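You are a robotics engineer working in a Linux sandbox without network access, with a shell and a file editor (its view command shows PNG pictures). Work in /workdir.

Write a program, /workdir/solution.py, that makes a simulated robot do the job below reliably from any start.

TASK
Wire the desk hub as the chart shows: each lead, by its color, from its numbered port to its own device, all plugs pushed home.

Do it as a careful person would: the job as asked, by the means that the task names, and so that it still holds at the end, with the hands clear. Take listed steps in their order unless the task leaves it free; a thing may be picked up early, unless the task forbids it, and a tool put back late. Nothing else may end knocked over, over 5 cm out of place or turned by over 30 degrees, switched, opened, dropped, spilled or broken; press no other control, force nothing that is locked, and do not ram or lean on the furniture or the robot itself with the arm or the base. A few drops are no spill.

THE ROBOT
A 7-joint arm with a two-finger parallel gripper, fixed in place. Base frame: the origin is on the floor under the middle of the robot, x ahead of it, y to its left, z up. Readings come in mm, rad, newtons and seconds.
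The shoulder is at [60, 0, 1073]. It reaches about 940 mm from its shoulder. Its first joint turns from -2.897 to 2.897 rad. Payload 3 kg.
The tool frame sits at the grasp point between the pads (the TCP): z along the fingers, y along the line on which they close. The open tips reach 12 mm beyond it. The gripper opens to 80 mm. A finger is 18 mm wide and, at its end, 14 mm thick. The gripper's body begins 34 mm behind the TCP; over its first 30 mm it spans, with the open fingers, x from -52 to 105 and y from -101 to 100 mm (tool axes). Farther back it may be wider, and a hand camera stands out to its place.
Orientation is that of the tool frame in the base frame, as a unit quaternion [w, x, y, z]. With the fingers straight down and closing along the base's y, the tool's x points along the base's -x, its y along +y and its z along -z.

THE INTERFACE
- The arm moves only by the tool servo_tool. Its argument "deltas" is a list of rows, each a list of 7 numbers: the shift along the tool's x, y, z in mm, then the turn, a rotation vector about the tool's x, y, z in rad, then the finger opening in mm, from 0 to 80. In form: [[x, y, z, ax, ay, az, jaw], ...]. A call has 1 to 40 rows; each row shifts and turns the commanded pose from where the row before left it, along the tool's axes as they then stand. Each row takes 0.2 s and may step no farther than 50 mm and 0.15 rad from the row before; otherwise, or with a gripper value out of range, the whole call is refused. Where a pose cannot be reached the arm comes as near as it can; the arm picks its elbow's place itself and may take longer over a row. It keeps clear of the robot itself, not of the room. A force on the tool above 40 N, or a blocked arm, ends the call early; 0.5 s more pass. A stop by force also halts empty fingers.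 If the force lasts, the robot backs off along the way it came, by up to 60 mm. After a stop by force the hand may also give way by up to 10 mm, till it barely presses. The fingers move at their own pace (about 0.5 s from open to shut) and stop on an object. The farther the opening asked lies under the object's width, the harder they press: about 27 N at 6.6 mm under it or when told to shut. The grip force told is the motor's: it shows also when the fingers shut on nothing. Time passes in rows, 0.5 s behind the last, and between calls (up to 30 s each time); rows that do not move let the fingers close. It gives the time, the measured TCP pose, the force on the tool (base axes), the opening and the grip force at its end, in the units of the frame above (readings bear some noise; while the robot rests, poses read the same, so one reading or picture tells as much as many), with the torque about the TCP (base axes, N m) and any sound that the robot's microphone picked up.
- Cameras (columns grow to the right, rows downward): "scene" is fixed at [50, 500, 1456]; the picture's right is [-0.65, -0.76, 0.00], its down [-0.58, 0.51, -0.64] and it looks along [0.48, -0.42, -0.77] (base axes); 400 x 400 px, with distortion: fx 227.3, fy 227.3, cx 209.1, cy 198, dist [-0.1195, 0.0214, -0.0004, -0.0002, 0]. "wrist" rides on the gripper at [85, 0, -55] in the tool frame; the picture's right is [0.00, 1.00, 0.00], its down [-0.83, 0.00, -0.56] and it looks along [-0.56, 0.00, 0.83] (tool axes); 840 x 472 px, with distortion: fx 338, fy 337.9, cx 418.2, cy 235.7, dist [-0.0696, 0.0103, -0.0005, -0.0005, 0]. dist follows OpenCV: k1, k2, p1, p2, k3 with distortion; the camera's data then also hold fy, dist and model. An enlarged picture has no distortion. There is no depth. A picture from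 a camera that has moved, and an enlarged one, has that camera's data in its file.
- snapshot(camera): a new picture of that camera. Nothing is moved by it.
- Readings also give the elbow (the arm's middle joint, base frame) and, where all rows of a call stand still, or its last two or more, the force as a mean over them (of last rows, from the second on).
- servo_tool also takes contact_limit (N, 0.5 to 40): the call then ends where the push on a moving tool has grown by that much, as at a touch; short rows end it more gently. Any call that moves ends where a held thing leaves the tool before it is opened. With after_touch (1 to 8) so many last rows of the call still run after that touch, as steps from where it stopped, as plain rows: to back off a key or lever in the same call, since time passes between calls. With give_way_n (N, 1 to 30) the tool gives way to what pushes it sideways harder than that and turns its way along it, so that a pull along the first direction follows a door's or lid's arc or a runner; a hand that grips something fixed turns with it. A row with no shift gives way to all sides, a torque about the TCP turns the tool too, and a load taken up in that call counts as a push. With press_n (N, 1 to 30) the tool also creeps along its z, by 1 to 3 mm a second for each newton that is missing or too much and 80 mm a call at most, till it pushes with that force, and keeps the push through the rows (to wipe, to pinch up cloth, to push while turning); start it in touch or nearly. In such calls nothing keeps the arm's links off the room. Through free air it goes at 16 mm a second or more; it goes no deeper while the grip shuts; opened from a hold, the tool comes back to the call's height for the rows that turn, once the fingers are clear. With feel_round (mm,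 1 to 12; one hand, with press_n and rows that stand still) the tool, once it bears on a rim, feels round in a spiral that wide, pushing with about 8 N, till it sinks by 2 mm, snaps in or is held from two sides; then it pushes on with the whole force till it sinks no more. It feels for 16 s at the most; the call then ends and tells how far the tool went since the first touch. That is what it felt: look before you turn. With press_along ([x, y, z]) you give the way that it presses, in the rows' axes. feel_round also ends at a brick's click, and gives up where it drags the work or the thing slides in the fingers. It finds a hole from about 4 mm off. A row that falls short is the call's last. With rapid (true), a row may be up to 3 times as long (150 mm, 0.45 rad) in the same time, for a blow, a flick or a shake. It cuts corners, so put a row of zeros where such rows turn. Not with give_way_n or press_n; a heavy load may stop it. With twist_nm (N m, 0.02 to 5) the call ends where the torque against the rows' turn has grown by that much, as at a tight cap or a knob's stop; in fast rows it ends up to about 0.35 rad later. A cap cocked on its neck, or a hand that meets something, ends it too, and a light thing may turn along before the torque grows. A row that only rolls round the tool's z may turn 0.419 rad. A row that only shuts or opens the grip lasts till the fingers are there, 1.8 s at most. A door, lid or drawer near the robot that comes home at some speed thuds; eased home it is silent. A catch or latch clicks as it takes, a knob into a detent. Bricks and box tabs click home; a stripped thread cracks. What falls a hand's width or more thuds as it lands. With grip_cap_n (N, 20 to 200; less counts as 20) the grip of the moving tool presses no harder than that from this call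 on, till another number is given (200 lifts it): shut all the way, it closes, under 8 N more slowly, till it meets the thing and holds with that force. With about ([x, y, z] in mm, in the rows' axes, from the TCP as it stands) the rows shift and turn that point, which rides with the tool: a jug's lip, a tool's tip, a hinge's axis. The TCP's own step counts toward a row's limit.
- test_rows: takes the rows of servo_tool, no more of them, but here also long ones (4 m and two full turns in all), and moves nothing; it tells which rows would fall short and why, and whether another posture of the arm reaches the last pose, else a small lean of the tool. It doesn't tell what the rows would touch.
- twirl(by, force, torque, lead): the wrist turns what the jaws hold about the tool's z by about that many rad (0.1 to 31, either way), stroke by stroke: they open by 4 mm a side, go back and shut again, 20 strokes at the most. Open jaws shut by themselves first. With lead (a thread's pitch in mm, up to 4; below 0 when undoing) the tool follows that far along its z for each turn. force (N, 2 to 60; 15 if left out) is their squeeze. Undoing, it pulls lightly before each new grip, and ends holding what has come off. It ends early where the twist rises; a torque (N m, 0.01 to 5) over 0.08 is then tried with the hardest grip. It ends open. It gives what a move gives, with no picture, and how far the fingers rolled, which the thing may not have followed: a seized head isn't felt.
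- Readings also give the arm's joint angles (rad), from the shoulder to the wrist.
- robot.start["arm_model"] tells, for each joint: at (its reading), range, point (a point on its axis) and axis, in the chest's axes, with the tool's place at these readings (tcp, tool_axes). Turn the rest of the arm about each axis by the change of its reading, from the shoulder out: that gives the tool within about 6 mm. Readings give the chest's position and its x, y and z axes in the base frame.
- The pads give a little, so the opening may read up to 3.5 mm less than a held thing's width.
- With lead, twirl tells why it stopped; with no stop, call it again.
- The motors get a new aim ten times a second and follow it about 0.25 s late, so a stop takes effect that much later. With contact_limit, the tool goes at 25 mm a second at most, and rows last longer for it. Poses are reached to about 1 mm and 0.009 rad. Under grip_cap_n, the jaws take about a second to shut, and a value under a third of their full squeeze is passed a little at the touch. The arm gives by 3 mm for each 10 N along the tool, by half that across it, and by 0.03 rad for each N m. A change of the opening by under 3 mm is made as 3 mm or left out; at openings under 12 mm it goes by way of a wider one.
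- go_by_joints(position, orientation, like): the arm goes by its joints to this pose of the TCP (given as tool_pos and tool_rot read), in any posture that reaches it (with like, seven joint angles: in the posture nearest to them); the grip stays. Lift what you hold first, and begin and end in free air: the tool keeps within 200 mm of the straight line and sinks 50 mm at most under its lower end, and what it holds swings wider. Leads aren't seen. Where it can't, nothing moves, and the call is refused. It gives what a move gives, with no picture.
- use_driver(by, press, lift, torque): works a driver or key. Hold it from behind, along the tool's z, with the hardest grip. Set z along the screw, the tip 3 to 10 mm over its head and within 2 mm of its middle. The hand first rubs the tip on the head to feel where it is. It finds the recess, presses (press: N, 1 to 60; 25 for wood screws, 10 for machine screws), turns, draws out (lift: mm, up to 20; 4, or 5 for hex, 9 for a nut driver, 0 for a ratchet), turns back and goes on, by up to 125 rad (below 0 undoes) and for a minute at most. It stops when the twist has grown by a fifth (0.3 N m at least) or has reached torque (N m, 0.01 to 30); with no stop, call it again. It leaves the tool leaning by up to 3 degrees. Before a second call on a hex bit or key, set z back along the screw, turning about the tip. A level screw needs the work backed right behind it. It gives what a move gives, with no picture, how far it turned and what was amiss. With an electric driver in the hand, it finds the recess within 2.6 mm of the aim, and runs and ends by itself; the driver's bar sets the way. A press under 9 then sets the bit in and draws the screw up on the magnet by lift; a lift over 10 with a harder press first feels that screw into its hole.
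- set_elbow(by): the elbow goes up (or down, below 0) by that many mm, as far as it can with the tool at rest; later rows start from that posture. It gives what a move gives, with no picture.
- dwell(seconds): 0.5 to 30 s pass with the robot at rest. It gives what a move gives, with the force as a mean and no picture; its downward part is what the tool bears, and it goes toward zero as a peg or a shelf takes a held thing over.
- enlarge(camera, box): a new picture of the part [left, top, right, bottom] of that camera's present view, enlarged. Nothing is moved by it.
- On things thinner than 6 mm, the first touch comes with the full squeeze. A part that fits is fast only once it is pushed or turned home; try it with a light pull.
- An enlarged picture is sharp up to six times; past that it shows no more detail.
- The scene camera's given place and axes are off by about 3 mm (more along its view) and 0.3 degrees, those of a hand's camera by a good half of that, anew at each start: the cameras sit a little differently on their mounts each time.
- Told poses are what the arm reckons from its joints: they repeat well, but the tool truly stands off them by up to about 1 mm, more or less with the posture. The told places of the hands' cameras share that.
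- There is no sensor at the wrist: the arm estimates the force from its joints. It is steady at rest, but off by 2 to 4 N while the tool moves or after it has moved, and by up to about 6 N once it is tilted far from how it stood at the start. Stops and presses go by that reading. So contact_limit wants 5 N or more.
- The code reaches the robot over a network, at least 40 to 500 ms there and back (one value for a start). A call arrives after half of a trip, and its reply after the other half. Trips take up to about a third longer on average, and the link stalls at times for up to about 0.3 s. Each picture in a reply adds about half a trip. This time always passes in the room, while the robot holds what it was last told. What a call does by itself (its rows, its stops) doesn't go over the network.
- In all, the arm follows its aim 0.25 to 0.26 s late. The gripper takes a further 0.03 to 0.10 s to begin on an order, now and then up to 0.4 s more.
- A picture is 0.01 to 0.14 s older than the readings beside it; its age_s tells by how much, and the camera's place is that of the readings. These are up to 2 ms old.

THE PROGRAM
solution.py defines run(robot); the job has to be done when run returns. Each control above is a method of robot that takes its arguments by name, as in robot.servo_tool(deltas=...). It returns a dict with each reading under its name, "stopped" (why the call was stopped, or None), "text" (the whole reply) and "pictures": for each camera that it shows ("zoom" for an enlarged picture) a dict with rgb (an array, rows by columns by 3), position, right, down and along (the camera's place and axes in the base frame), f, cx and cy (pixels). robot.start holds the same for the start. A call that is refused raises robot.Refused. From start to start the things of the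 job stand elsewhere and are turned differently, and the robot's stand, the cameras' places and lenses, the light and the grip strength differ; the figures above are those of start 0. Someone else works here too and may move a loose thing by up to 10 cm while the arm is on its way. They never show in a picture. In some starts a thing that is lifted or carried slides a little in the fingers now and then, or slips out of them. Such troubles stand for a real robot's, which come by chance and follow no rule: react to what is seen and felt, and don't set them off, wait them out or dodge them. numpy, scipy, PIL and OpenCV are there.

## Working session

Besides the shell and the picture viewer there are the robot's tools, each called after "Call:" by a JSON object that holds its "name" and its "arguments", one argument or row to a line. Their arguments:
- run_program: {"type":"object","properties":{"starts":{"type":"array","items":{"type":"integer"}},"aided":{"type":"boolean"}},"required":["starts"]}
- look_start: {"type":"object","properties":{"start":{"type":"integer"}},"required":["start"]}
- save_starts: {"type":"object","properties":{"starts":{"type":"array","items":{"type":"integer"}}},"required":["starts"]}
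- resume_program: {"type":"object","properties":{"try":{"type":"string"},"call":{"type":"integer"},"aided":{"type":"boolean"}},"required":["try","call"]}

Start 0 reads:
clock: 0.0
tool_pos: [502.7, -75.1, 1032.1]
tool_rot: [0.0, 0.0, 1.0, 0.0]
force: [0.0, 0.0, 0.0]
wrist_torque: [0.0, 0.0, 0.0]
width: 80.1
gripper_force: 0.0
joint angles: [-0.03, -0.25, -0.134, 2.45, -0.04, 0.941, -0.136]
elbow: [60.9, -11.1, 1399.2]
chest position: [-0.0, -0.1, 1073.1]
chest axes: [[1.0, 0.0, 0.0], [0.0, 1.0, 0.0], [0.0, 0.0, 1.0]]
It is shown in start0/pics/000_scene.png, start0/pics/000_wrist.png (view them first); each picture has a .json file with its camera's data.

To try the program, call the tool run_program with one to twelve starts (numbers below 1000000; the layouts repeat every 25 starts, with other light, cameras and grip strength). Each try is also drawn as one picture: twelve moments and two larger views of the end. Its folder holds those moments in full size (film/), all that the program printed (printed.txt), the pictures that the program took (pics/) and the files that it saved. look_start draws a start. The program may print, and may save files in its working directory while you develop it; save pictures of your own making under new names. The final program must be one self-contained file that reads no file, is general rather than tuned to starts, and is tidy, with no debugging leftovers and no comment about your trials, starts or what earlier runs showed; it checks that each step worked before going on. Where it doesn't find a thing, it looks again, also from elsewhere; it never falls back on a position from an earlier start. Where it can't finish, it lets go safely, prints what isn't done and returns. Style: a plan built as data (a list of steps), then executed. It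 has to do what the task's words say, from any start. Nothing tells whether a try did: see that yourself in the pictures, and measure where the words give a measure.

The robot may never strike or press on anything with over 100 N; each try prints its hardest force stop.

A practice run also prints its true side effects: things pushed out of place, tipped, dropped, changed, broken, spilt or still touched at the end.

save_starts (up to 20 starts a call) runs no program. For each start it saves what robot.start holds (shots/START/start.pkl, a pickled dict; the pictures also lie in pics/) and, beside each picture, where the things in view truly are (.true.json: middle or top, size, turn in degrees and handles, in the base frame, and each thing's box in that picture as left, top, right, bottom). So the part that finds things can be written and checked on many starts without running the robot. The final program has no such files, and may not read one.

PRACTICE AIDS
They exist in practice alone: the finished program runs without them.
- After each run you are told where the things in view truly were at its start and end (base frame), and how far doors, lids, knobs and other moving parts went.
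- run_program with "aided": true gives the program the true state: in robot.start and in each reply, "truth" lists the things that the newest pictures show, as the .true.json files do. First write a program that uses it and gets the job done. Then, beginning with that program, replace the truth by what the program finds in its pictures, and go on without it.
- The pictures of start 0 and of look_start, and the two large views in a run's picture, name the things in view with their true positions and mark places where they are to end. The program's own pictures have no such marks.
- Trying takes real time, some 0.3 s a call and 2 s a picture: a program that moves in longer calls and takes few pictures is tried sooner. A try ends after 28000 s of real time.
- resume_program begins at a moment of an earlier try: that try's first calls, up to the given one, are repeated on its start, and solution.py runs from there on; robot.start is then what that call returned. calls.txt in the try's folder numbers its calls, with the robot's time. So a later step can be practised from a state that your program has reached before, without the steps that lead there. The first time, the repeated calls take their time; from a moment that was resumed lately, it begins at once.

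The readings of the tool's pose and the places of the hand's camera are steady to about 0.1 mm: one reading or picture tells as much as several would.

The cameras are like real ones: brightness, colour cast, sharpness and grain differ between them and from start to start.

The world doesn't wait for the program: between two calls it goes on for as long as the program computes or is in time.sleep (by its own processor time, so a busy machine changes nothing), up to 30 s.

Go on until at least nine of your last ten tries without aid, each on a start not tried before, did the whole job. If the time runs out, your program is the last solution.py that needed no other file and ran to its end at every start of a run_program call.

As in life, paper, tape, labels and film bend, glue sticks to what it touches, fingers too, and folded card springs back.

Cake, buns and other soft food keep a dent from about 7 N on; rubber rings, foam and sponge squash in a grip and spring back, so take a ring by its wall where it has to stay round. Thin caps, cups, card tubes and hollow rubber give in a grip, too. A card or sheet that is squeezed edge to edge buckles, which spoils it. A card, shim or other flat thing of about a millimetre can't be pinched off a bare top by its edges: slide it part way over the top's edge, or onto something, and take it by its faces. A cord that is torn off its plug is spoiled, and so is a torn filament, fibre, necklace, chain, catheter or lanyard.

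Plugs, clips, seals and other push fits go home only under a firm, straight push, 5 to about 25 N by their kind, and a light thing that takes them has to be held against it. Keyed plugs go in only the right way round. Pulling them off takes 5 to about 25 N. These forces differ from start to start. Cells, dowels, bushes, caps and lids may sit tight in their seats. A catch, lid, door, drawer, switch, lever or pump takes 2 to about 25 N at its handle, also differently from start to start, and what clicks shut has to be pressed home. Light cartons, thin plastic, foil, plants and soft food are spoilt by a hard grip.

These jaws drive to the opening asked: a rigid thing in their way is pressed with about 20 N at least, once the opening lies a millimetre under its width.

```bash
cd /workdir; ls -laR . | head -50; cat start0/pics/*.json; nproc; free -g
```

```text
.:
total 16
drwxr-xr-x  4 agent agent 4096 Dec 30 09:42 .
drwxr-xr-x 22 root  root  4096 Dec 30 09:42 ..
drwxr-xr-x  2 agent agent 4096 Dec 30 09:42 pics
drwxr-xr-x  3 agent agent 4096 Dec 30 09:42 start0

./pics:
total 8
drwxr-xr-x 2 agent agent 4096 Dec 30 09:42 .
drwxr-xr-x 4 agent agent 4096 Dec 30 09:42 ..

./start0:
total 12
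drwxr-xr-x 3 agent agent 4096 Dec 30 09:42 .
drwxr-xr-x 4 agent agent 4096 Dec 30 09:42 ..
drwxr-xr-x 2 agent agent 4096 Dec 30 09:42 pics

./start0/pics:
total 788
drwxr-xr-x 2 agent agent   4096 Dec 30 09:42 .
drwxr-xr-x 3 agent agent   4096 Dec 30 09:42 ..
-rw-r--r-- 1 agent agent    276 Jan  1  1970 000_scene.json
-rw-r--r-- 1 agent agent 222488 Jan  1  1970 000_scene.png
-rw-r--r-- 1 agent agent    273 Jan  1  1970 000_wrist.json
-rw-r--r-- 1 agent agent 564409 Jan  1  1970 000_wrist.png
{"position": [50.0, 500.0, 1456.0], "right": [-0.6541, -0.7564, 0.0], "down": [-0.5842, 0.5051, -0.6353], "along": [0.4805, -0.4155, -0.7723], "f": 227.3, "cx": 209.1, "cy": 198.0, "fy": 227.3, "dist": [-0.1195, 0.0214, -0.0004, -0.0002, 0], "model": "radial", "age_s": 0.106}{"position": [417.4, -75.3, 1087.5], "right": [-0.0012, 1.0, 0.0001], "down": [0.8274, 0.0008, 0.5617], "along": [0.5617, 0.0008, -0.8274], "f": 338.0, "cx": 418.2, "cy": 235.7, "fy": 337.9, "dist": [-0.0696, 0.0103, -0.0005, -0.0005, 0], "model": "radial", "age_s": 0.099}2
               total        used        free      shared  buff/cache   available
Mem:               3           0           3           0           0           3
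Swap:              0           0           0
```

View /workdir/start0/pics/000_scene.png

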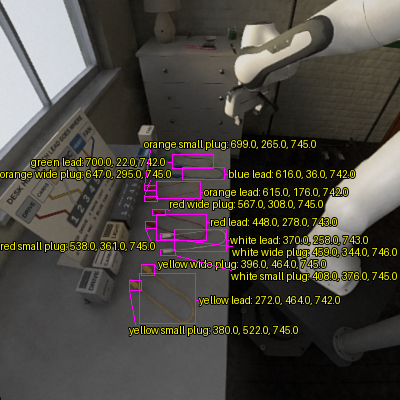

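View /workdir/start0/pics/000_wrist.png

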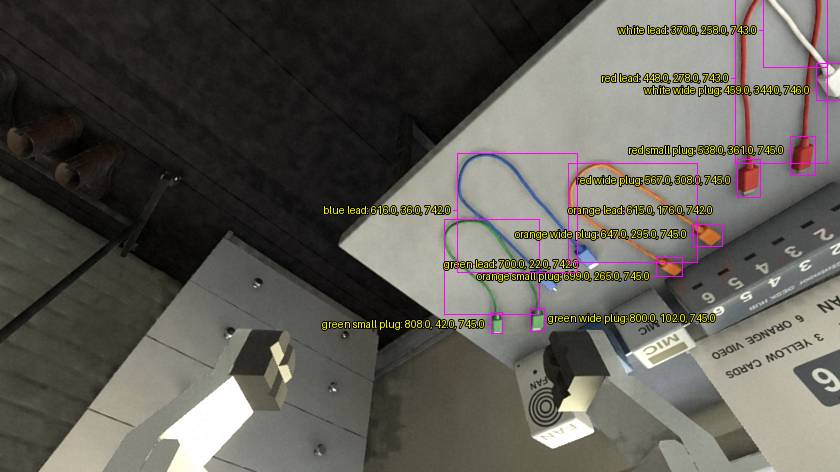

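Call:
{"name": "save_starts", "arguments": {
  "starts": [0,1,2,3,4,5,6,7,8,9,10,11,12,13,14,15,16,17,18,19]
}}

```text
shots/0: start.pkl, pics/000_scene.true.json, pics/000_wrist.true.json
shots/1: start.pkl, pics/000_scene.true.json, pics/000_wrist.true.json
shots/2: start.pkl, pics/000_scene.true.json, pics/000_wrist.true.json
shots/3: start.pkl, pics/000_scene.true.json, pics/000_wrist.true.json
shots/4: start.pkl, pics/000_scene.true.json, pics/000_wrist.true.json
shots/5: start.pkl, pics/000_scene.true.json, pics/000_wrist.true.json
shots/6: start.pkl, pics/000_scene.true.json, pics/000_wrist.true.json
shots/7: start.pkl, pics/000_scene.true.json, pics/000_wrist.true.json
shots/8: start.pkl, pics/000_scene.true.json, pics/000_wrist.true.json
shots/9: start.pkl, pics/000_scene.true.json, pics/000_wrist.true.json
shots/10: start.pkl, pics/000_scene.true.json, pics/000_wrist.true.json
shots/11: start.pkl, pics/000_scene.true.json, pics/000_wrist.true.json
shots/12: start.pkl, pics/000_scene.true.json, pics/000_wrist.true.json
shots/13: start.pkl, pics/000_scene.true.json, pics/000_wrist.true.json
shots/14: start.pkl, pics/000_scene.true.json, pics/000_wrist.true.json
shots/15: start.pkl, pics/000_scene.true.json, pics/000_wrist.true.json
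shots/16: start.pkl, pics/000_scene.true.json, pics/000_wrist.true.json
shots/17: start.pkl, pics/000_scene.true.json, pics/000_wrist.true.json
shots/18: start.pkl, pics/000_scene.true.json, pics/000_wrist.true.json
shots/19: start.pkl, pics/000_scene.true.json, pics/000_wrist.true.json
```

Call:
{"name": "look_start", "arguments": {
  "start": 1
}}

```text
clock: 0.0
tool_pos: [321.0, 363.9, 1088.0]
tool_rot: [0.0, 0.0, 1.0, 0.0]
force: [0.0, 0.0, 0.0]
wrist_torque: [0.0, 0.0, 0.0]
width: 80.0
gripper_force: 0.1
joint angles: [1.168, -0.319, -0.204, 2.363, -0.072, 1.093, 1.007]
elbow: [65.8, -28.0, 1398.3]
chest position: [-0.1, -0.0, 1072.9]
chest axes: [[1.0, 0.0, 0.0], [0.0, 1.0, 0.0], [0.0, 0.0, 1.0]]
pictures: runs/002_start1/pics/000_scene.png, runs/002_start1/pics/000_wrist.png
```

```bash
cd /workdir; ls -R shots/0 runs | head -50; cat shots/0/pics/000_scene.true.json; echo; cat shots/0/pics/000_wrist.true.json; python3 -c "
import pickle
s=pickle.load(open('shots/0/start.pkl','rb'))
for k,v in s.items():
    if k=='pictures':
        for c,p in v.items(): print(c,{a:(b if a!='rgb' else b.shape) for a,b in p.items()})
    else: print(k,v)
"
```

```text
runs:
002_start1

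runs/002_start1:
pics

runs/002_start1/pics:
000_scene.json
000_scene.png
000_wrist.json
000_wrist.png

shots/0:
pics
start.pkl

shots/0/pics:
000_scene.json
000_scene.png
000_scene.true.json
000_wrist.json
000_wrist.png
000_wrist.true.json
{"time_s": 0.0, "things": [{"name": "red lead", "centre": [448.0, 278.0, 743.0], "corners": [[394.0, 224.0, 745.0], [547.0, 298.0, 745.0], [519.0, 351.0, 745.0], [372.0, 259.0, 744.0]], "top_z": 745.0, "box": [156, 214, 206, 240]}, {"name": "red wide plug", "centre": [567.0, 308.0, 745.0], "size": [17.0, 11.0, 49.0], "yaw": -63.0, "tilt": 90, "foot_top_z": [740.0, 751.0], "box": [152, 209, 165, 215]}, {"name": "red small plug", "centre": [538.0, 361.0, 745.0], "size": [14.0, 11.0, 46.0], "yaw": -63.0, "tilt": 90, "foot_top_z": [740.0, 751.0], "box": [145, 221, 156, 228]}, {"name": "yellow lead", "centre": [272.0, 464.0, 742.0], "corners": [[208.0, 427.0, 742.0], [374.0, 459.0, 745.0], [360.0, 517.0, 745.0], [193.0, 470.0, 742.0]], "top_z": 745.0, "box": [139, 273, 195, 323]}, {"name": "yellow wide plug", "centre": [396.0, 464.0, 745.0], "size": [17.0, 11.0, 49.0], "yaw": -76.0, "tilt": 90, "foot_top_z": [740.0, 751.0], "box": [141, 264, 154, 275]}, {"name": "yellow small plug", "centre": [380.0, 522.0, 745.0], "size": [14.0, 11.0, 46.0], "yaw": -76.0, "tilt": 90, "foot_top_z": [740.0, 751.0], "box": [129, 280, 141, 290]}, {"name": "white lead", "centre": [370.0, 258.0, 743.0], "corners": [[312.0, 203.0, 742.0], [347.0, 180.0, 742.0], [447.0, 325.0, 747.0], [396.0, 357.0, 745.0]], "top_z": 747.0, "box": [174, 229, 226, 251]}, {"name": "white wide plug", "centre": [459.0, 344.0, 746.0], "size": [17.0, 11.0, 49.0], "yaw": -32.0, "tilt": 88, "foot_top_z": [740.0, 752.0], "box": [160, 233, 174, 239]}, {"name": "white small plug", "centre":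 [408.0, 376.0, 745.0], "size": [14.0, 11.0, 50.0], "yaw": -32.0, "tilt": 90, "foot_top_z": [740.0, 751.0], "box": [160, 249, 175, 255]}, {"name": "green lead", "centre": [700.0, 22.0, 742.0], "corners": [[650.0, -42.0, 742.0], [787.0, 39.0, 745.0], [778.0, 98.0, 745.0], [631.0, -6.0, 742.0]], "top_z": 745.0, "box": [172, 154, 213, 168]}, {"name": "green wide plug", "centre": [800.0, 102.0, 745.0], "size": [17.0, 11.0, 49.0], "yaw": -81.0, "tilt": 90, "foot_top_z": [740.0, 751.0]}, {"name": "green small plug", "centre": [808.0, 42.0, 745.0], "size": [14.0, 11.0, 46.0], "yaw": -81.0, "tilt": 90, "foot_top_z": [740.0, 751.0]}, {"name": "orange lead", "centre": [615.0, 176.0, 742.0], "corners": [[558.0, 116.0, 742.0], [599.0, 102.0, 742.0], [688.0, 246.0, 745.0], [636.0, 275.0, 745.0]], "top_z": 745.0, "box": [156, 181, 200, 198]}, {"name": "orange wide plug", "centre": [647.0, 295.0, 745.0], "size": [17.0, 11.0, 49.0], "yaw": -29.0, "tilt": 90, "foot_top_z": [740.0, 751.0], "box": [144, 196, 157, 201]}, {"name": "orange small plug", "centre": [699.0, 265.0, 745.0], "size": [14.0, 11.0, 46.0], "yaw": -29.0, "tilt": 90, "foot_top_z": [740.0, 751.0], "box": [144, 185, 156, 190]}, {"name": "blue lead", "centre": [616.0, 36.0, 742.0], "corners": [[547.0, -4.0, 742.0], [584.0, -30.0, 742.0], [707.0, 83.0, 745.0], [664.0, 126.0, 745.0]], "top_z": 745.0, "box": [182, 167, 224, 179]}]}
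{"time_s": 0.0, "things": [{"name": "red lead", "centre": [448.0, 278.0, 743.0], "corners": [[394.0, 224.0, 745.0], [547.0, 298.0, 745.0], [519.0, 351.0, 745.0], [372.0, 259.0, 744.0]], "top_z": 745.0, "box": [735, -11, 827, 163]}, {"name": "red wide plug", "centre": [567.0, 308.0, 745.0], "size": [17.0, 11.0, 49.0], "yaw": -63.0, "tilt": 90, "foot_top_z": [740.0, 751.0], "box": [737, 159, 760, 197]}, {"name": "red small plug", "centre": [538.0, 361.0, 745.0], "size": [14.0, 11.0, 46.0], "yaw": -63.0, "tilt": 90, "foot_top_z": [740.0, 751.0], "box": [790, 136, 815, 175]}, {"name": "yellow lead", "centre": [272.0, 464.0, 742.0], "corners": [[208.0, 427.0, 742.0], [374.0, 459.0, 745.0], [360.0, 517.0, 745.0], [193.0, 470.0, 742.0]], "top_z": 745.0}, {"name": "yellow wide plug", "centre": [396.0, 464.0, 745.0], "size": [17.0, 11.0, 49.0], "yaw": -76.0, "tilt": 90, "foot_top_z": [740.0, 751.0]}, {"name": "yellow small plug", "centre": [380.0, 522.0, 745.0], "size": [14.0, 11.0, 46.0], "yaw": -76.0, "tilt": 90, "foot_top_z": [740.0, 751.0]}, {"name": "white lead", "centre": [370.0, 258.0, 743.0], "corners": [[312.0, 203.0, 742.0], [347.0, 180.0, 742.0], [447.0, 325.0, 747.0], [396.0, 357.0, 745.0]], "top_z": 747.0, "box": [763, -9, 827, 67]}, {"name": "white wide plug", "centre": [459.0, 344.0, 746.0], "size": [17.0, 11.0, 49.0], "yaw": -32.0, "tilt": 88, "foot_top_z": [740.0, 752.0], "box": [816, 63, 847, 100]}, {"name": "white small plug", "centre": [408.0, 376.0, 745.0], "size": [14.0, 11.0, 50.0], "yaw": -32.0, "tilt": 90, "foot_top_z": [740.0, 751.0]}, {"name": "green lead", "centre": [700.0, 22.0, 742.0], "corners": [[650.0, -42.0, 742.0], [787.0, 39.0, 745.0], [778.0, 98.0, 745.0], [631.0, -6.0, 742.0]], "top_z": 745.0, "box": [444, 219, 539, 314]}, {"name": "green wide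 plug", "centre": [800.0, 102.0, 745.0], "size": [17.0, 11.0, 49.0], "yaw": -81.0, "tilt": 90, "foot_top_z": [740.0, 751.0], "box": [530, 308, 544, 331]}, {"name": "green small plug", "centre": [808.0, 42.0, 745.0], "size": [14.0, 11.0, 46.0], "yaw": -81.0, "tilt": 90, "foot_top_z": [740.0, 751.0], "box": [491, 312, 502, 333]}, {"name": "orange lead", "centre": [615.0, 176.0, 742.0], "corners": [[558.0, 116.0, 742.0], [599.0, 102.0, 742.0], [688.0, 246.0, 745.0], [636.0, 275.0, 745.0]], "top_z": 745.0, "box": [568, 163, 697, 262]}, {"name": "orange wide plug", "centre": [647.0, 295.0, 745.0], "size": [17.0, 11.0, 49.0], "yaw": -29.0, "tilt": 90, "foot_top_z": [740.0, 751.0], "box": [693, 224, 722, 246]}, {"name": "orange small plug", "centre": [699.0, 265.0, 745.0], "size": [14.0, 11.0, 46.0], "yaw": -29.0, "tilt": 90, "foot_top_z": [740.0, 751.0], "box": [656, 257, 682, 276]}, {"name": "blue lead", "centre": [616.0, 36.0, 742.0], "corners": [[547.0, -4.0, 742.0], [584.0, -30.0, 742.0], [707.0, 83.0, 745.0], [664.0, 126.0, 745.0]], "top_z": 745.0, "box": [457, 153, 577, 272]}]}stopped None
text clock: 0.0
tool_pos: [502.7, -75.1, 1032.1]
tool_rot: [0.0, 0.0, 1.0, 0.0]
force: [0.0, 0.0, 0.0]
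wrist_torque: [0.0, 0.0, 0.0]
width: 80.1
gripper_force: 0.0
joint angles: [-0.03, -0.25, -0.134, 2.45, -0.04, 0.941, -0.136]
elbow: [60.9, -11.1, 1399.2]
chest position: [-0.0, -0.1, 1073.1]
chest axes: [[1.0, 0.0, 0.0], [0.0, 1.0, 0.0], [0.0, 0.0, 1.0]]
clock 0.0
tool_pos [502.7, -75.1, 1032.1]
tool_rot [0.0, 0.0, 1.0, 0.0]
force [0.0, 0.0, 0.0]
wrist_torque [0.0, 0.0, 0.0]
width 80.1
gripper_force 0.0
joint angles [-0.03, -0.25, -0.134, 2.45, -0.04, 0.941, -0.136]
elbow [60.9, -11.1, 1399.2]
chest position [-0.0, -0.1, 1073.1]
chest axes [[1.0, 0.0, 0.0], [0.0, 1.0, 0.0], [0.0, 0.0, 1.0]]
scene {'position': array([  50.,  500., 1456.]), 'right': array([-0.6541, -0.7564,  0.    ]), 'down': array([-0.5842,  0.5051, -0.6353]), 'along': array([ 0.4805, -0.4155, -0.7723]), 'f': 227.3, 'cx': 209.1, 'cy': 198.0, 'fy': 227.3, 'dist': array([-0.1195,  0.0214, -0.0004, -0.0002,  0.    ]), 'model': 'radial', 'age_s': 0.106, 'rgb': (400, 400, 3)}
wrist {'position': array([ 417.4,  -75.3, 1087.5]), 'right': array([-1.2e-03,  1.0e+00,  1.0e-04]), 'down': array([8.274e-01, 8.000e-04, 5.617e-01]), 'along': array([ 5.617e-01,  8.000e-04, -8.274e-01]), 'f': 338.0, 'cx': 418.2, 'cy': 235.7, 'fy': 337.9, 'dist': array([-0.0696,  0.0103, -0.0005, -0.0005,  0.    ]), 'model': 'radial', 'age_s': 0.099, 'rgb': (472, 840, 3)}
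arm_model {'at': [-0.03019, -0.24976, -0.13456, 2.45009, -0.04084, 0.94021, -0.13683], 'range': [[-2.86234, 2.86234], [-1.72788, 1.72788], [-2.86234, 2.86234], [0.10472, 3.03687], [-2.86234, 2.86234], [-0.57596, 3.12414], [-3.64774, 2.07694]], 'point': [[60.0, 0.0, 0.0], [60.0, 0.0, 0.0], [-18.1, 2.4, 306.2], [60.8, -11.1, 326.4], [415.6, -63.2, 166.3], [415.6, -63.2, 166.3], [502.7, -75.2, 59.3]], 'axis': [[0.0, 0.0, 1.0], [0.0301, 0.9995, 0.0], [-0.2471, 0.0075, 0.969], [0.1599, 0.9866, 0.0332], [0.7998, -0.1097, -0.5901], [0.1361, 0.9907, 0.0002], [-0.0006, 0.0003, -1.0]], 'slides': [False, False, False, False, False, False, False], 'tcp': [502.7, -75.1, -40.7], 'tool_axes': [[-1.0, -0.0004, 0.0006], [-0.0004, 1.0, 0.0003], [-0.0006, 0.0003, -1.0]]}
```

View /workdir/runs/002_start1/pics/000_scene.png

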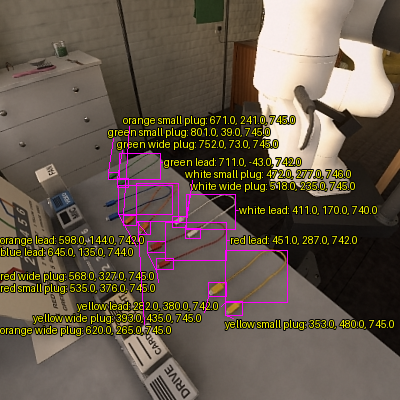

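View /workdir/runs/002_start1/pics/000_wrist.png

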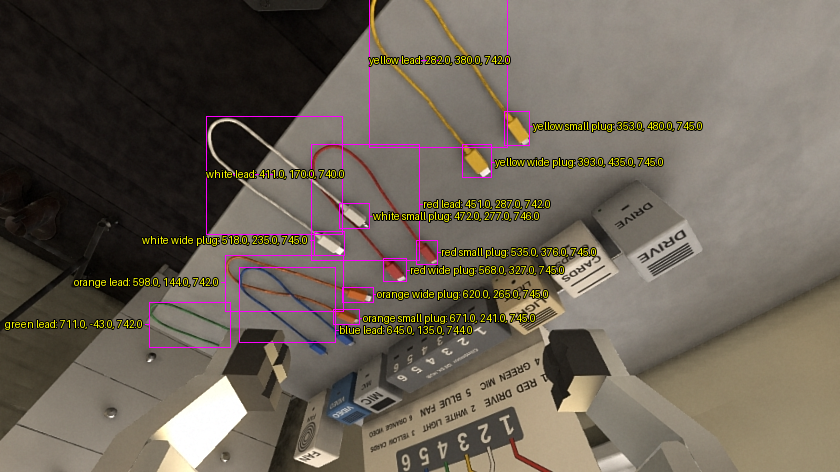

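```bash
cd /workdir; mkdir -p view; cat > mont.py <<'E'
import pickle,cv2,numpy as np,sys
for g in range(0,20,4):
    ims=[]
    for s in range(g,g+4):
        st=pickle.load(open(f'shots/{s}/start.pkl','rb'))
        im=st['pictures']['wrist']['rgb'][:,:,::-1].copy()
        im=cv2.rotate(im,cv2.ROTATE_180)
        cv2.putText(im,str(s),(10,30),0,1,(0,255,255),2)
        ims.append(im)
        print(s,st['tool_pos'],st['tool_rot'],st['pictures']['scene']['position'],st['pictures']['scene']['along'],st['pictures']['scene']['f'],st['pictures']['wrist']['f'],st['arm_model']['point'][0],st['chest position'])
    cv2.imwrite(f'view/w{g}.png',np.vstack([np.hstack(ims[:2]),np.hstack(ims[2:])]))
ims=[]
for s in range(20):
    st=pickle.load(open(f'shots/{s}/start.pkl','rb'))
    im=st['pictures']['scene']['rgb'][:,:,::-1].copy()
    cv2.putText(im,str(s),(10,30),0,1,(0,255,255),2)
    ims.append(im)
cv2.imwrite('view/s.png',np.vstack([np.hstack(ims[i:i+5]) for i in range(0,20,5)]))
E
python3 mont.py
```

```text
0 [502.7, -75.1, 1032.1] [0.0, 0.0, 1.0, 0.0] [  50.  500. 1456.] [ 0.4805 -0.4155 -0.7723] 227.3 338.0 [60.0, 0.0, 0.0] [-0.0, -0.1, 1073.1]
1 [321.0, 363.9, 1088.0] [0.0, 0.0, 1.0, 0.0] [ 400.  650. 1296.] [ 0.0486 -0.6859 -0.726 ] 227.0 338.0 [60.0, 0.0, 0.0] [-0.1, -0.0, 1072.9]
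2 [236.8, 386.4, 1074.9] [0.0, 0.0, 1.0, 0.0] [ 220.  650. 1456.] [ 0.3603 -0.5009 -0.787 ] 250.9 338.0 [60.0, 0.0, 0.0] [-0.0, -0.1, 1073.0]
3 [-159.1, 502.2, 1033.6] [0.0, 0.0, 1.0, 0.001] [ 400.  650. 1456.] [-0.3248 -0.313  -0.8925] 218.1 338.0 [60.0, 0.0, 0.0] [-0.1, -0.1, 1073.1]
4 [372.7, 208.6, 1097.7] [0.001, -0.002, 1.0, 0.0] [  50.  500. 1296.] [ 0.5703 -0.3209 -0.7561] 176.8 338.0 [60.0, 0.0, 0.0] [0.2, 0.1, 1073.1]
5 [414.0, 253.0, 1046.9] [0.002, -0.003, 1.0, 0.0] [ 220. -500. 1296.] [ 0.2472  0.9012 -0.356 ] 229.9 338.0 [60.0, 0.0, 0.0] [-0.0, 0.1, 1073.1]
6 [401.5, 85.4, 1094.9] [0.0, 0.0, 1.0, 0.0] [  50.  500. 1456.] [ 0.5959 -0.0738 -0.7997] 197.0 338.0 [60.0, 0.0, 0.0] [0.1, -0.1, 1072.9]
7 [290.9, 378.6, 1030.3] [0.0, 0.0, 1.0, 0.0] [ 400.  500. 1456.] [-0.138  -0.0207 -0.9902] 243.4 338.0 [60.0, 0.0, 0.0] [0.1, 0.2, 1072.9]
8 [356.7, -427.0, 1048.7] [-0.001, 0.0, 1.0, 0.0] [ 400.  500. 1296.] [-0.3195 -0.9213 -0.2217] 219.5 338.0 [60.0, 0.0, 0.0] [-0.1, -0.1, 1072.9]
9 [403.6, 154.8, 1012.7] [0.0, 0.0, 1.0, 0.0] [  50.  500. 1456.] [ 0.2826 -0.2414 -0.9284] 206.5 338.0 [60.0, 0.0, 0.0] [0.1, 0.1, 1073.1]
10 [-123.0, 364.8, 1114.2] [-0.002, 0.001, 1.0, -0.001] [ 220.  650. 1456.] [-0.2395 -0.472  -0.8484] 168.8 338.0 [60.0, 0.0, 0.0] [0.1, -0.2, 1073.1]
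11 [391.8, 122.4, 1090.9] [0.0, 0.0, 1.0, 0.0] [ 220.  500. 1296.] [ 0.634  -0.3511 -0.689 ] 187.6 338.0 [60.0, 0.0, 0.0] [-0.1, 0.1, 1073.0]
12 [256.5, 425.8, 1098.5] [0.0, 0.002, 1.0, -0.001] [ 220. -650. 1456.] [ 0.301   0.9082 -0.2908] 224.8 338.0 [60.0, 0.0, 0.0] [-0.0, -0.0, 1073.0]
13 [-82.5, -459.0, 1075.4] [0.0, 0.0, 1.0, 0.0] [ 220. -650. 1456.] [-0.1736  0.5276 -0.8315] 199.2 338.0 [60.0, 0.0, 0.0] [0.0, 0.2, 1073.1]
14 [129.7, 463.8, 1063.5] [0.0, 0.0, 1.0, 0.0] [ 400. -650. 1296.] [-0.0732  0.9595 -0.2721] 230.3 338.0 [60.0, 0.0, 0.0] [-0.1, -0.2, 1073.0]
15 [465.7, 246.5, 1106.8] [0.0, 0.0, 1.0, 0.0] [ 400. -500. 1296.] [ 0.4066  0.8534 -0.3262] 202.7 338.0 [60.0, 0.0, 0.0] [-0.0, -0.0, 1073.0]
16 [142.6, 500.4, 1061.9] [0.0, 0.001, 1.0, 0.001] [ 400.  500. 1296.] [-0.3899 -0.146  -0.9092] 168.8 338.0 [60.0, 0.0, 0.0] [-0.1, -0.1, 1072.9]
17 [397.9, 393.3, 1028.8] [0.0, 0.0, 1.0, 0.0] [ 400. -500. 1456.] [ 0.0024  0.748  -0.6637] 254.7 338.0 [60.0, 0.0, 0.0] [0.0, 0.1, 1073.0]
18 [373.4, 252.6, 1090.1] [0.001, -0.003, 1.0, -0.001] [  50. -500. 1296.] [ 0.6066  0.4962 -0.6212] 227.4 338.0 [60.0, 0.0, 0.0] [0.1, 0.0, 1072.9]
19 [523.0, 26.8, 1061.9] [0.0, 0.0, 1.0, 0.0] [  50.  650. 1296.] [ 0.7311 -0.3321 -0.596 ] 217.7 338.0 [60.0, 0.0, 0.0] [0.1, -0.1, 1072.9]
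```

View /workdir/view/s.png

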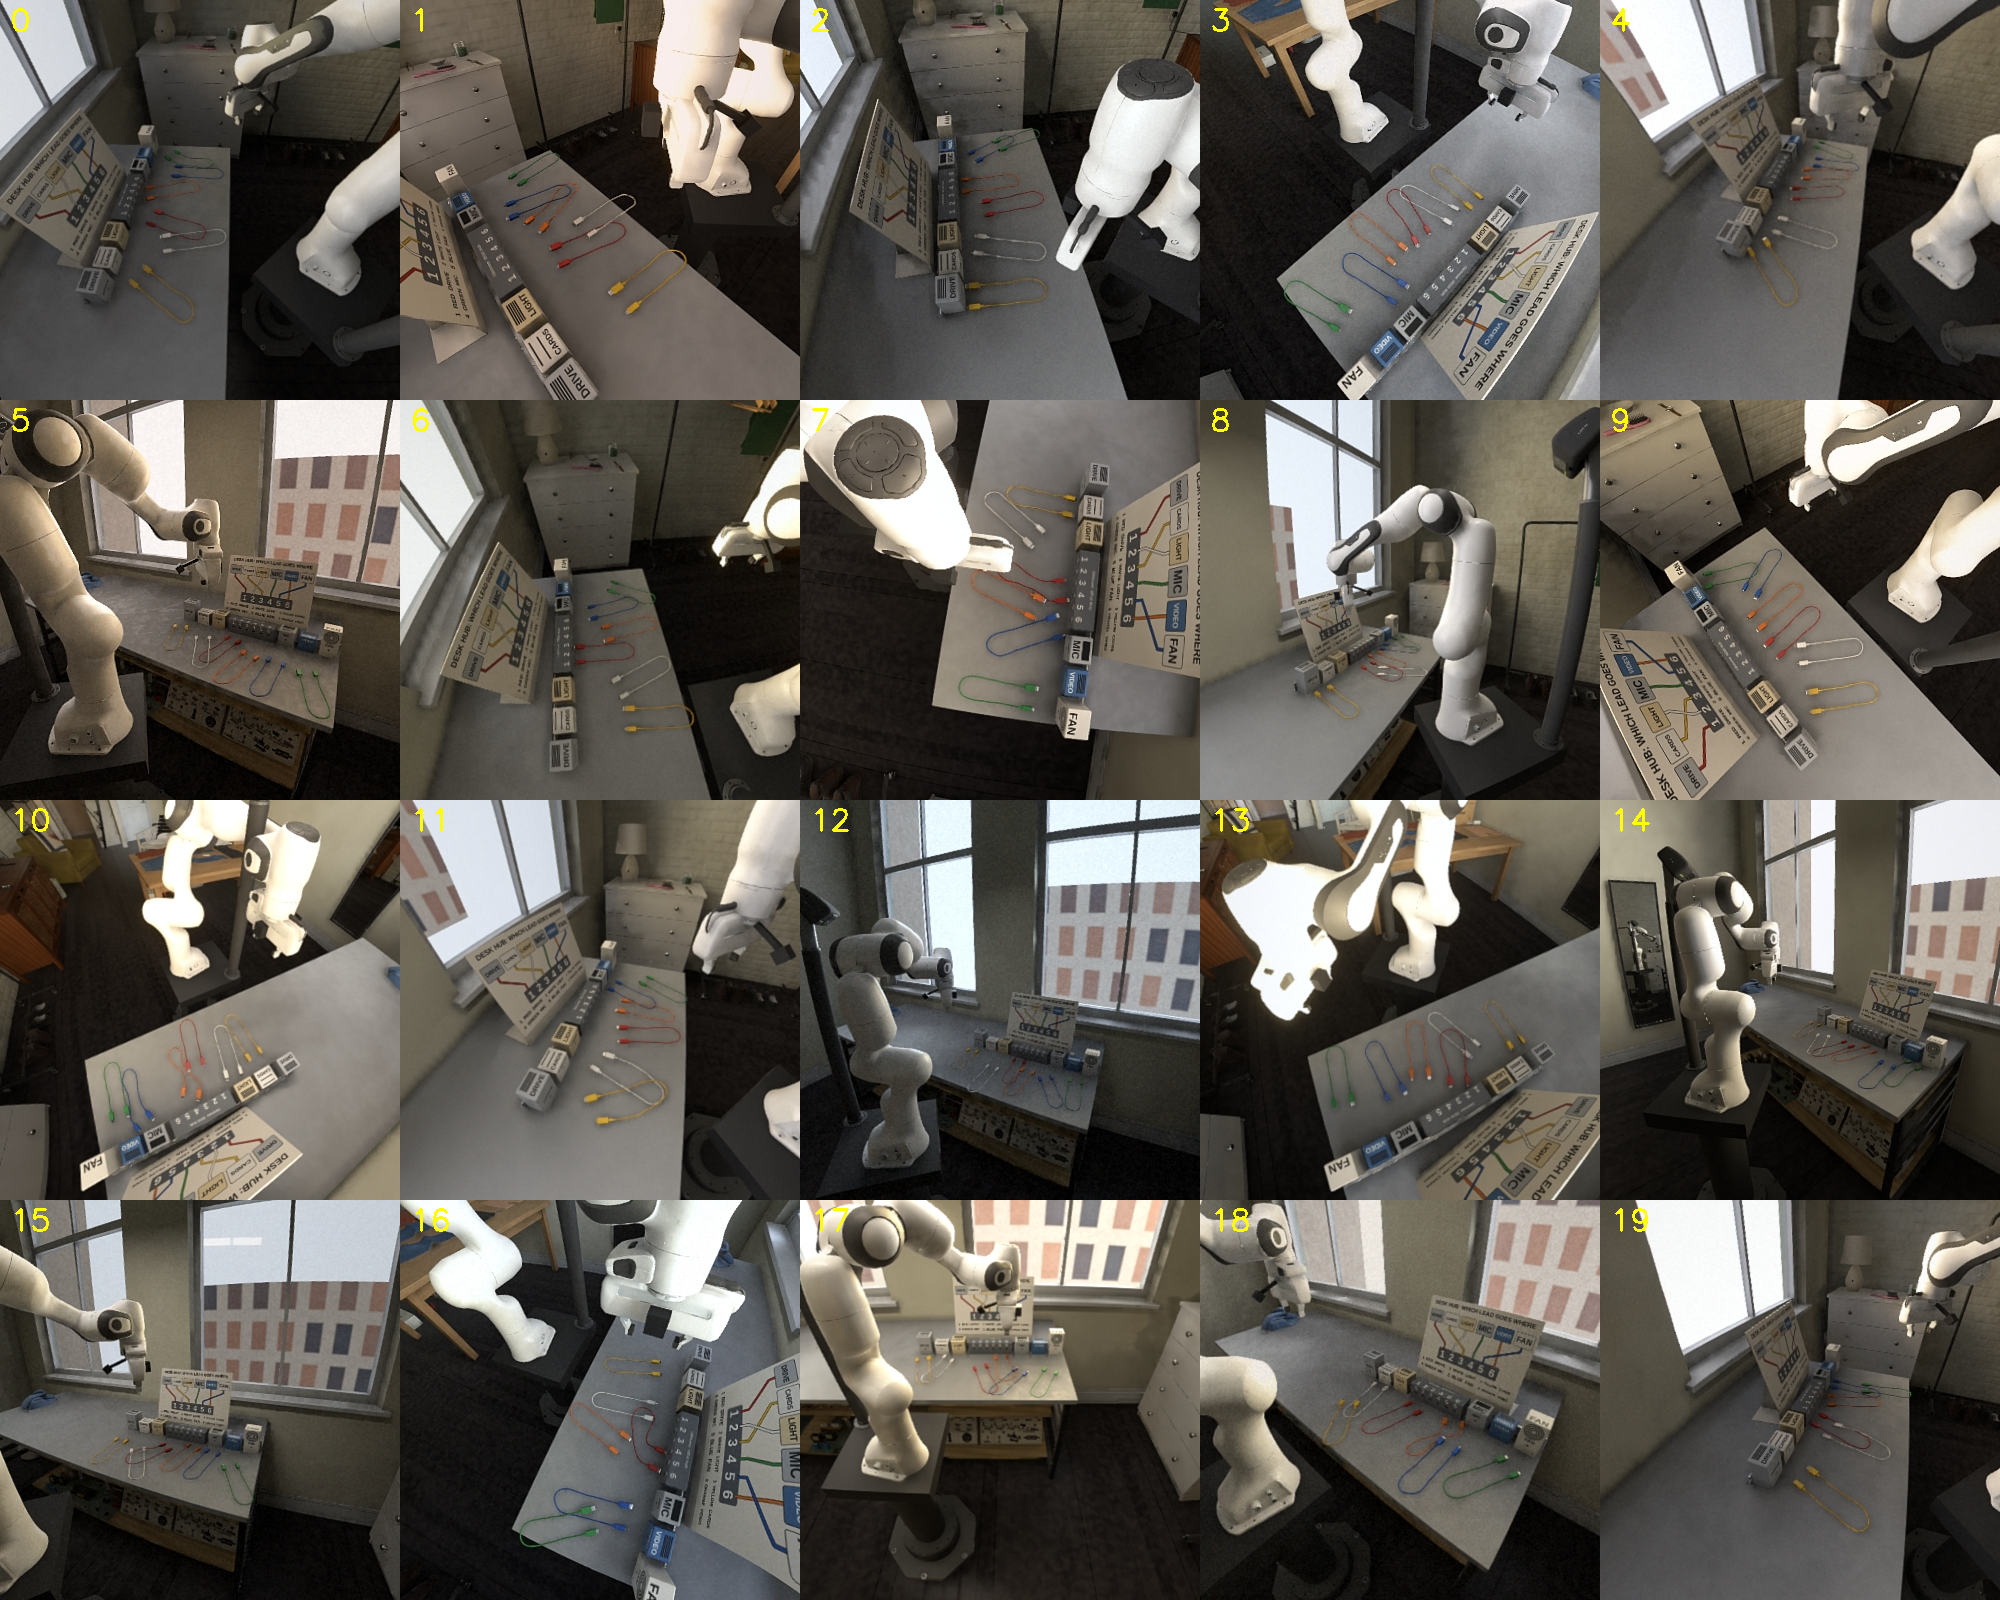

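View /workdir/view/w0.png

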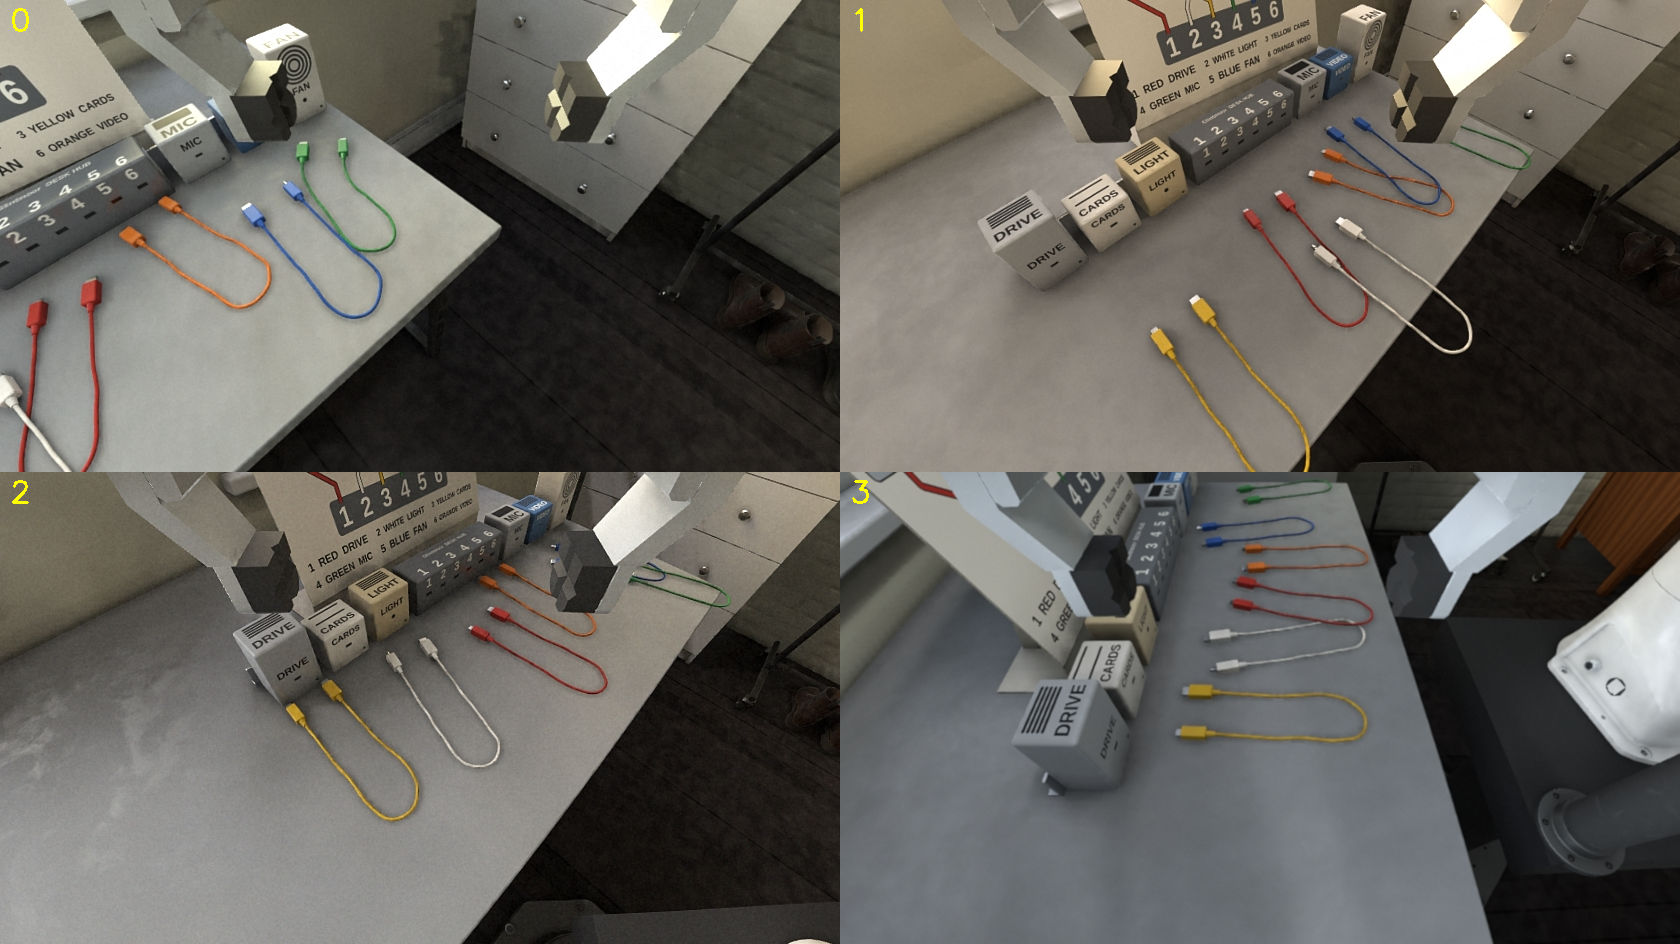

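View /workdir/view/w4.png

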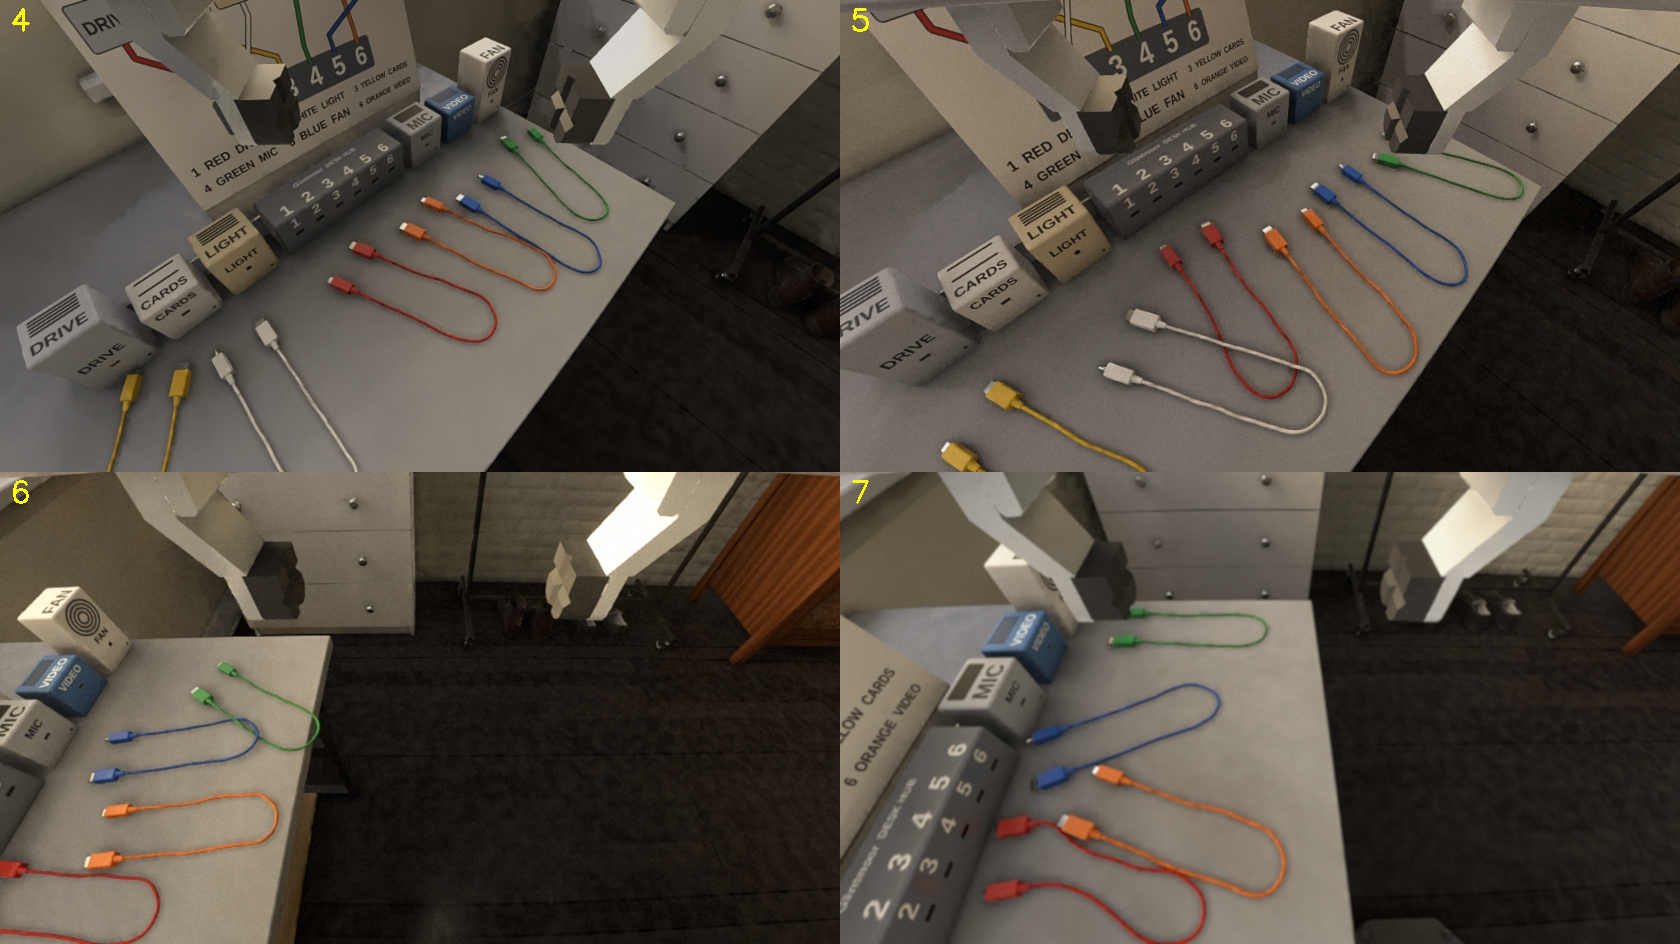

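View /workdir/view/w16.png

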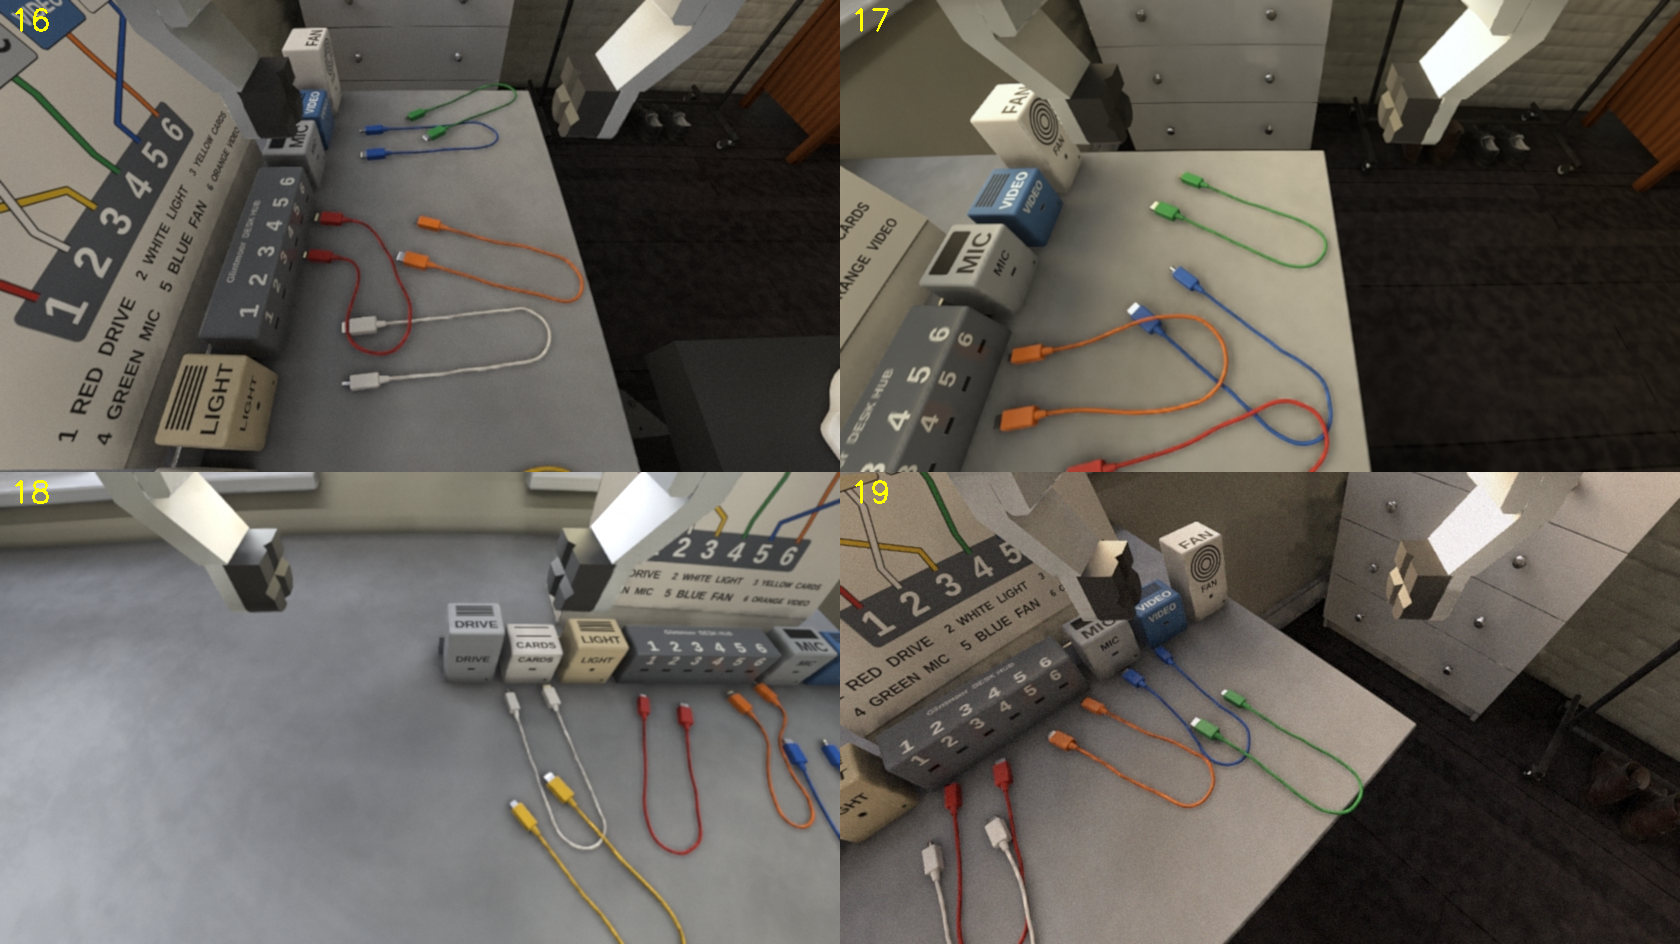

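Call:
{"name": "save_starts", "arguments": {
  "starts": [20,21,22,23,24,25,26,27,28,29]
}}

```text
shots/20: start.pkl, pics/000_scene.true.json, pics/000_wrist.true.json
shots/21: start.pkl, pics/000_scene.true.json, pics/000_wrist.true.json
shots/22: start.pkl, pics/000_scene.true.json, pics/000_wrist.true.json
shots/23: start.pkl, pics/000_scene.true.json, pics/000_wrist.true.json
shots/24: start.pkl, pics/000_scene.true.json, pics/000_wrist.true.json
shots/25: start.pkl, pics/000_scene.true.json, pics/000_wrist.true.json
shots/26: start.pkl, pics/000_scene.true.json, pics/000_wrist.true.json
shots/27: start.pkl, pics/000_scene.true.json, pics/000_wrist.true.json
shots/28: start.pkl, pics/000_scene.true.json, pics/000_wrist.true.json
shots/29: start.pkl, pics/000_scene.true.json, pics/000_wrist.true.json
```

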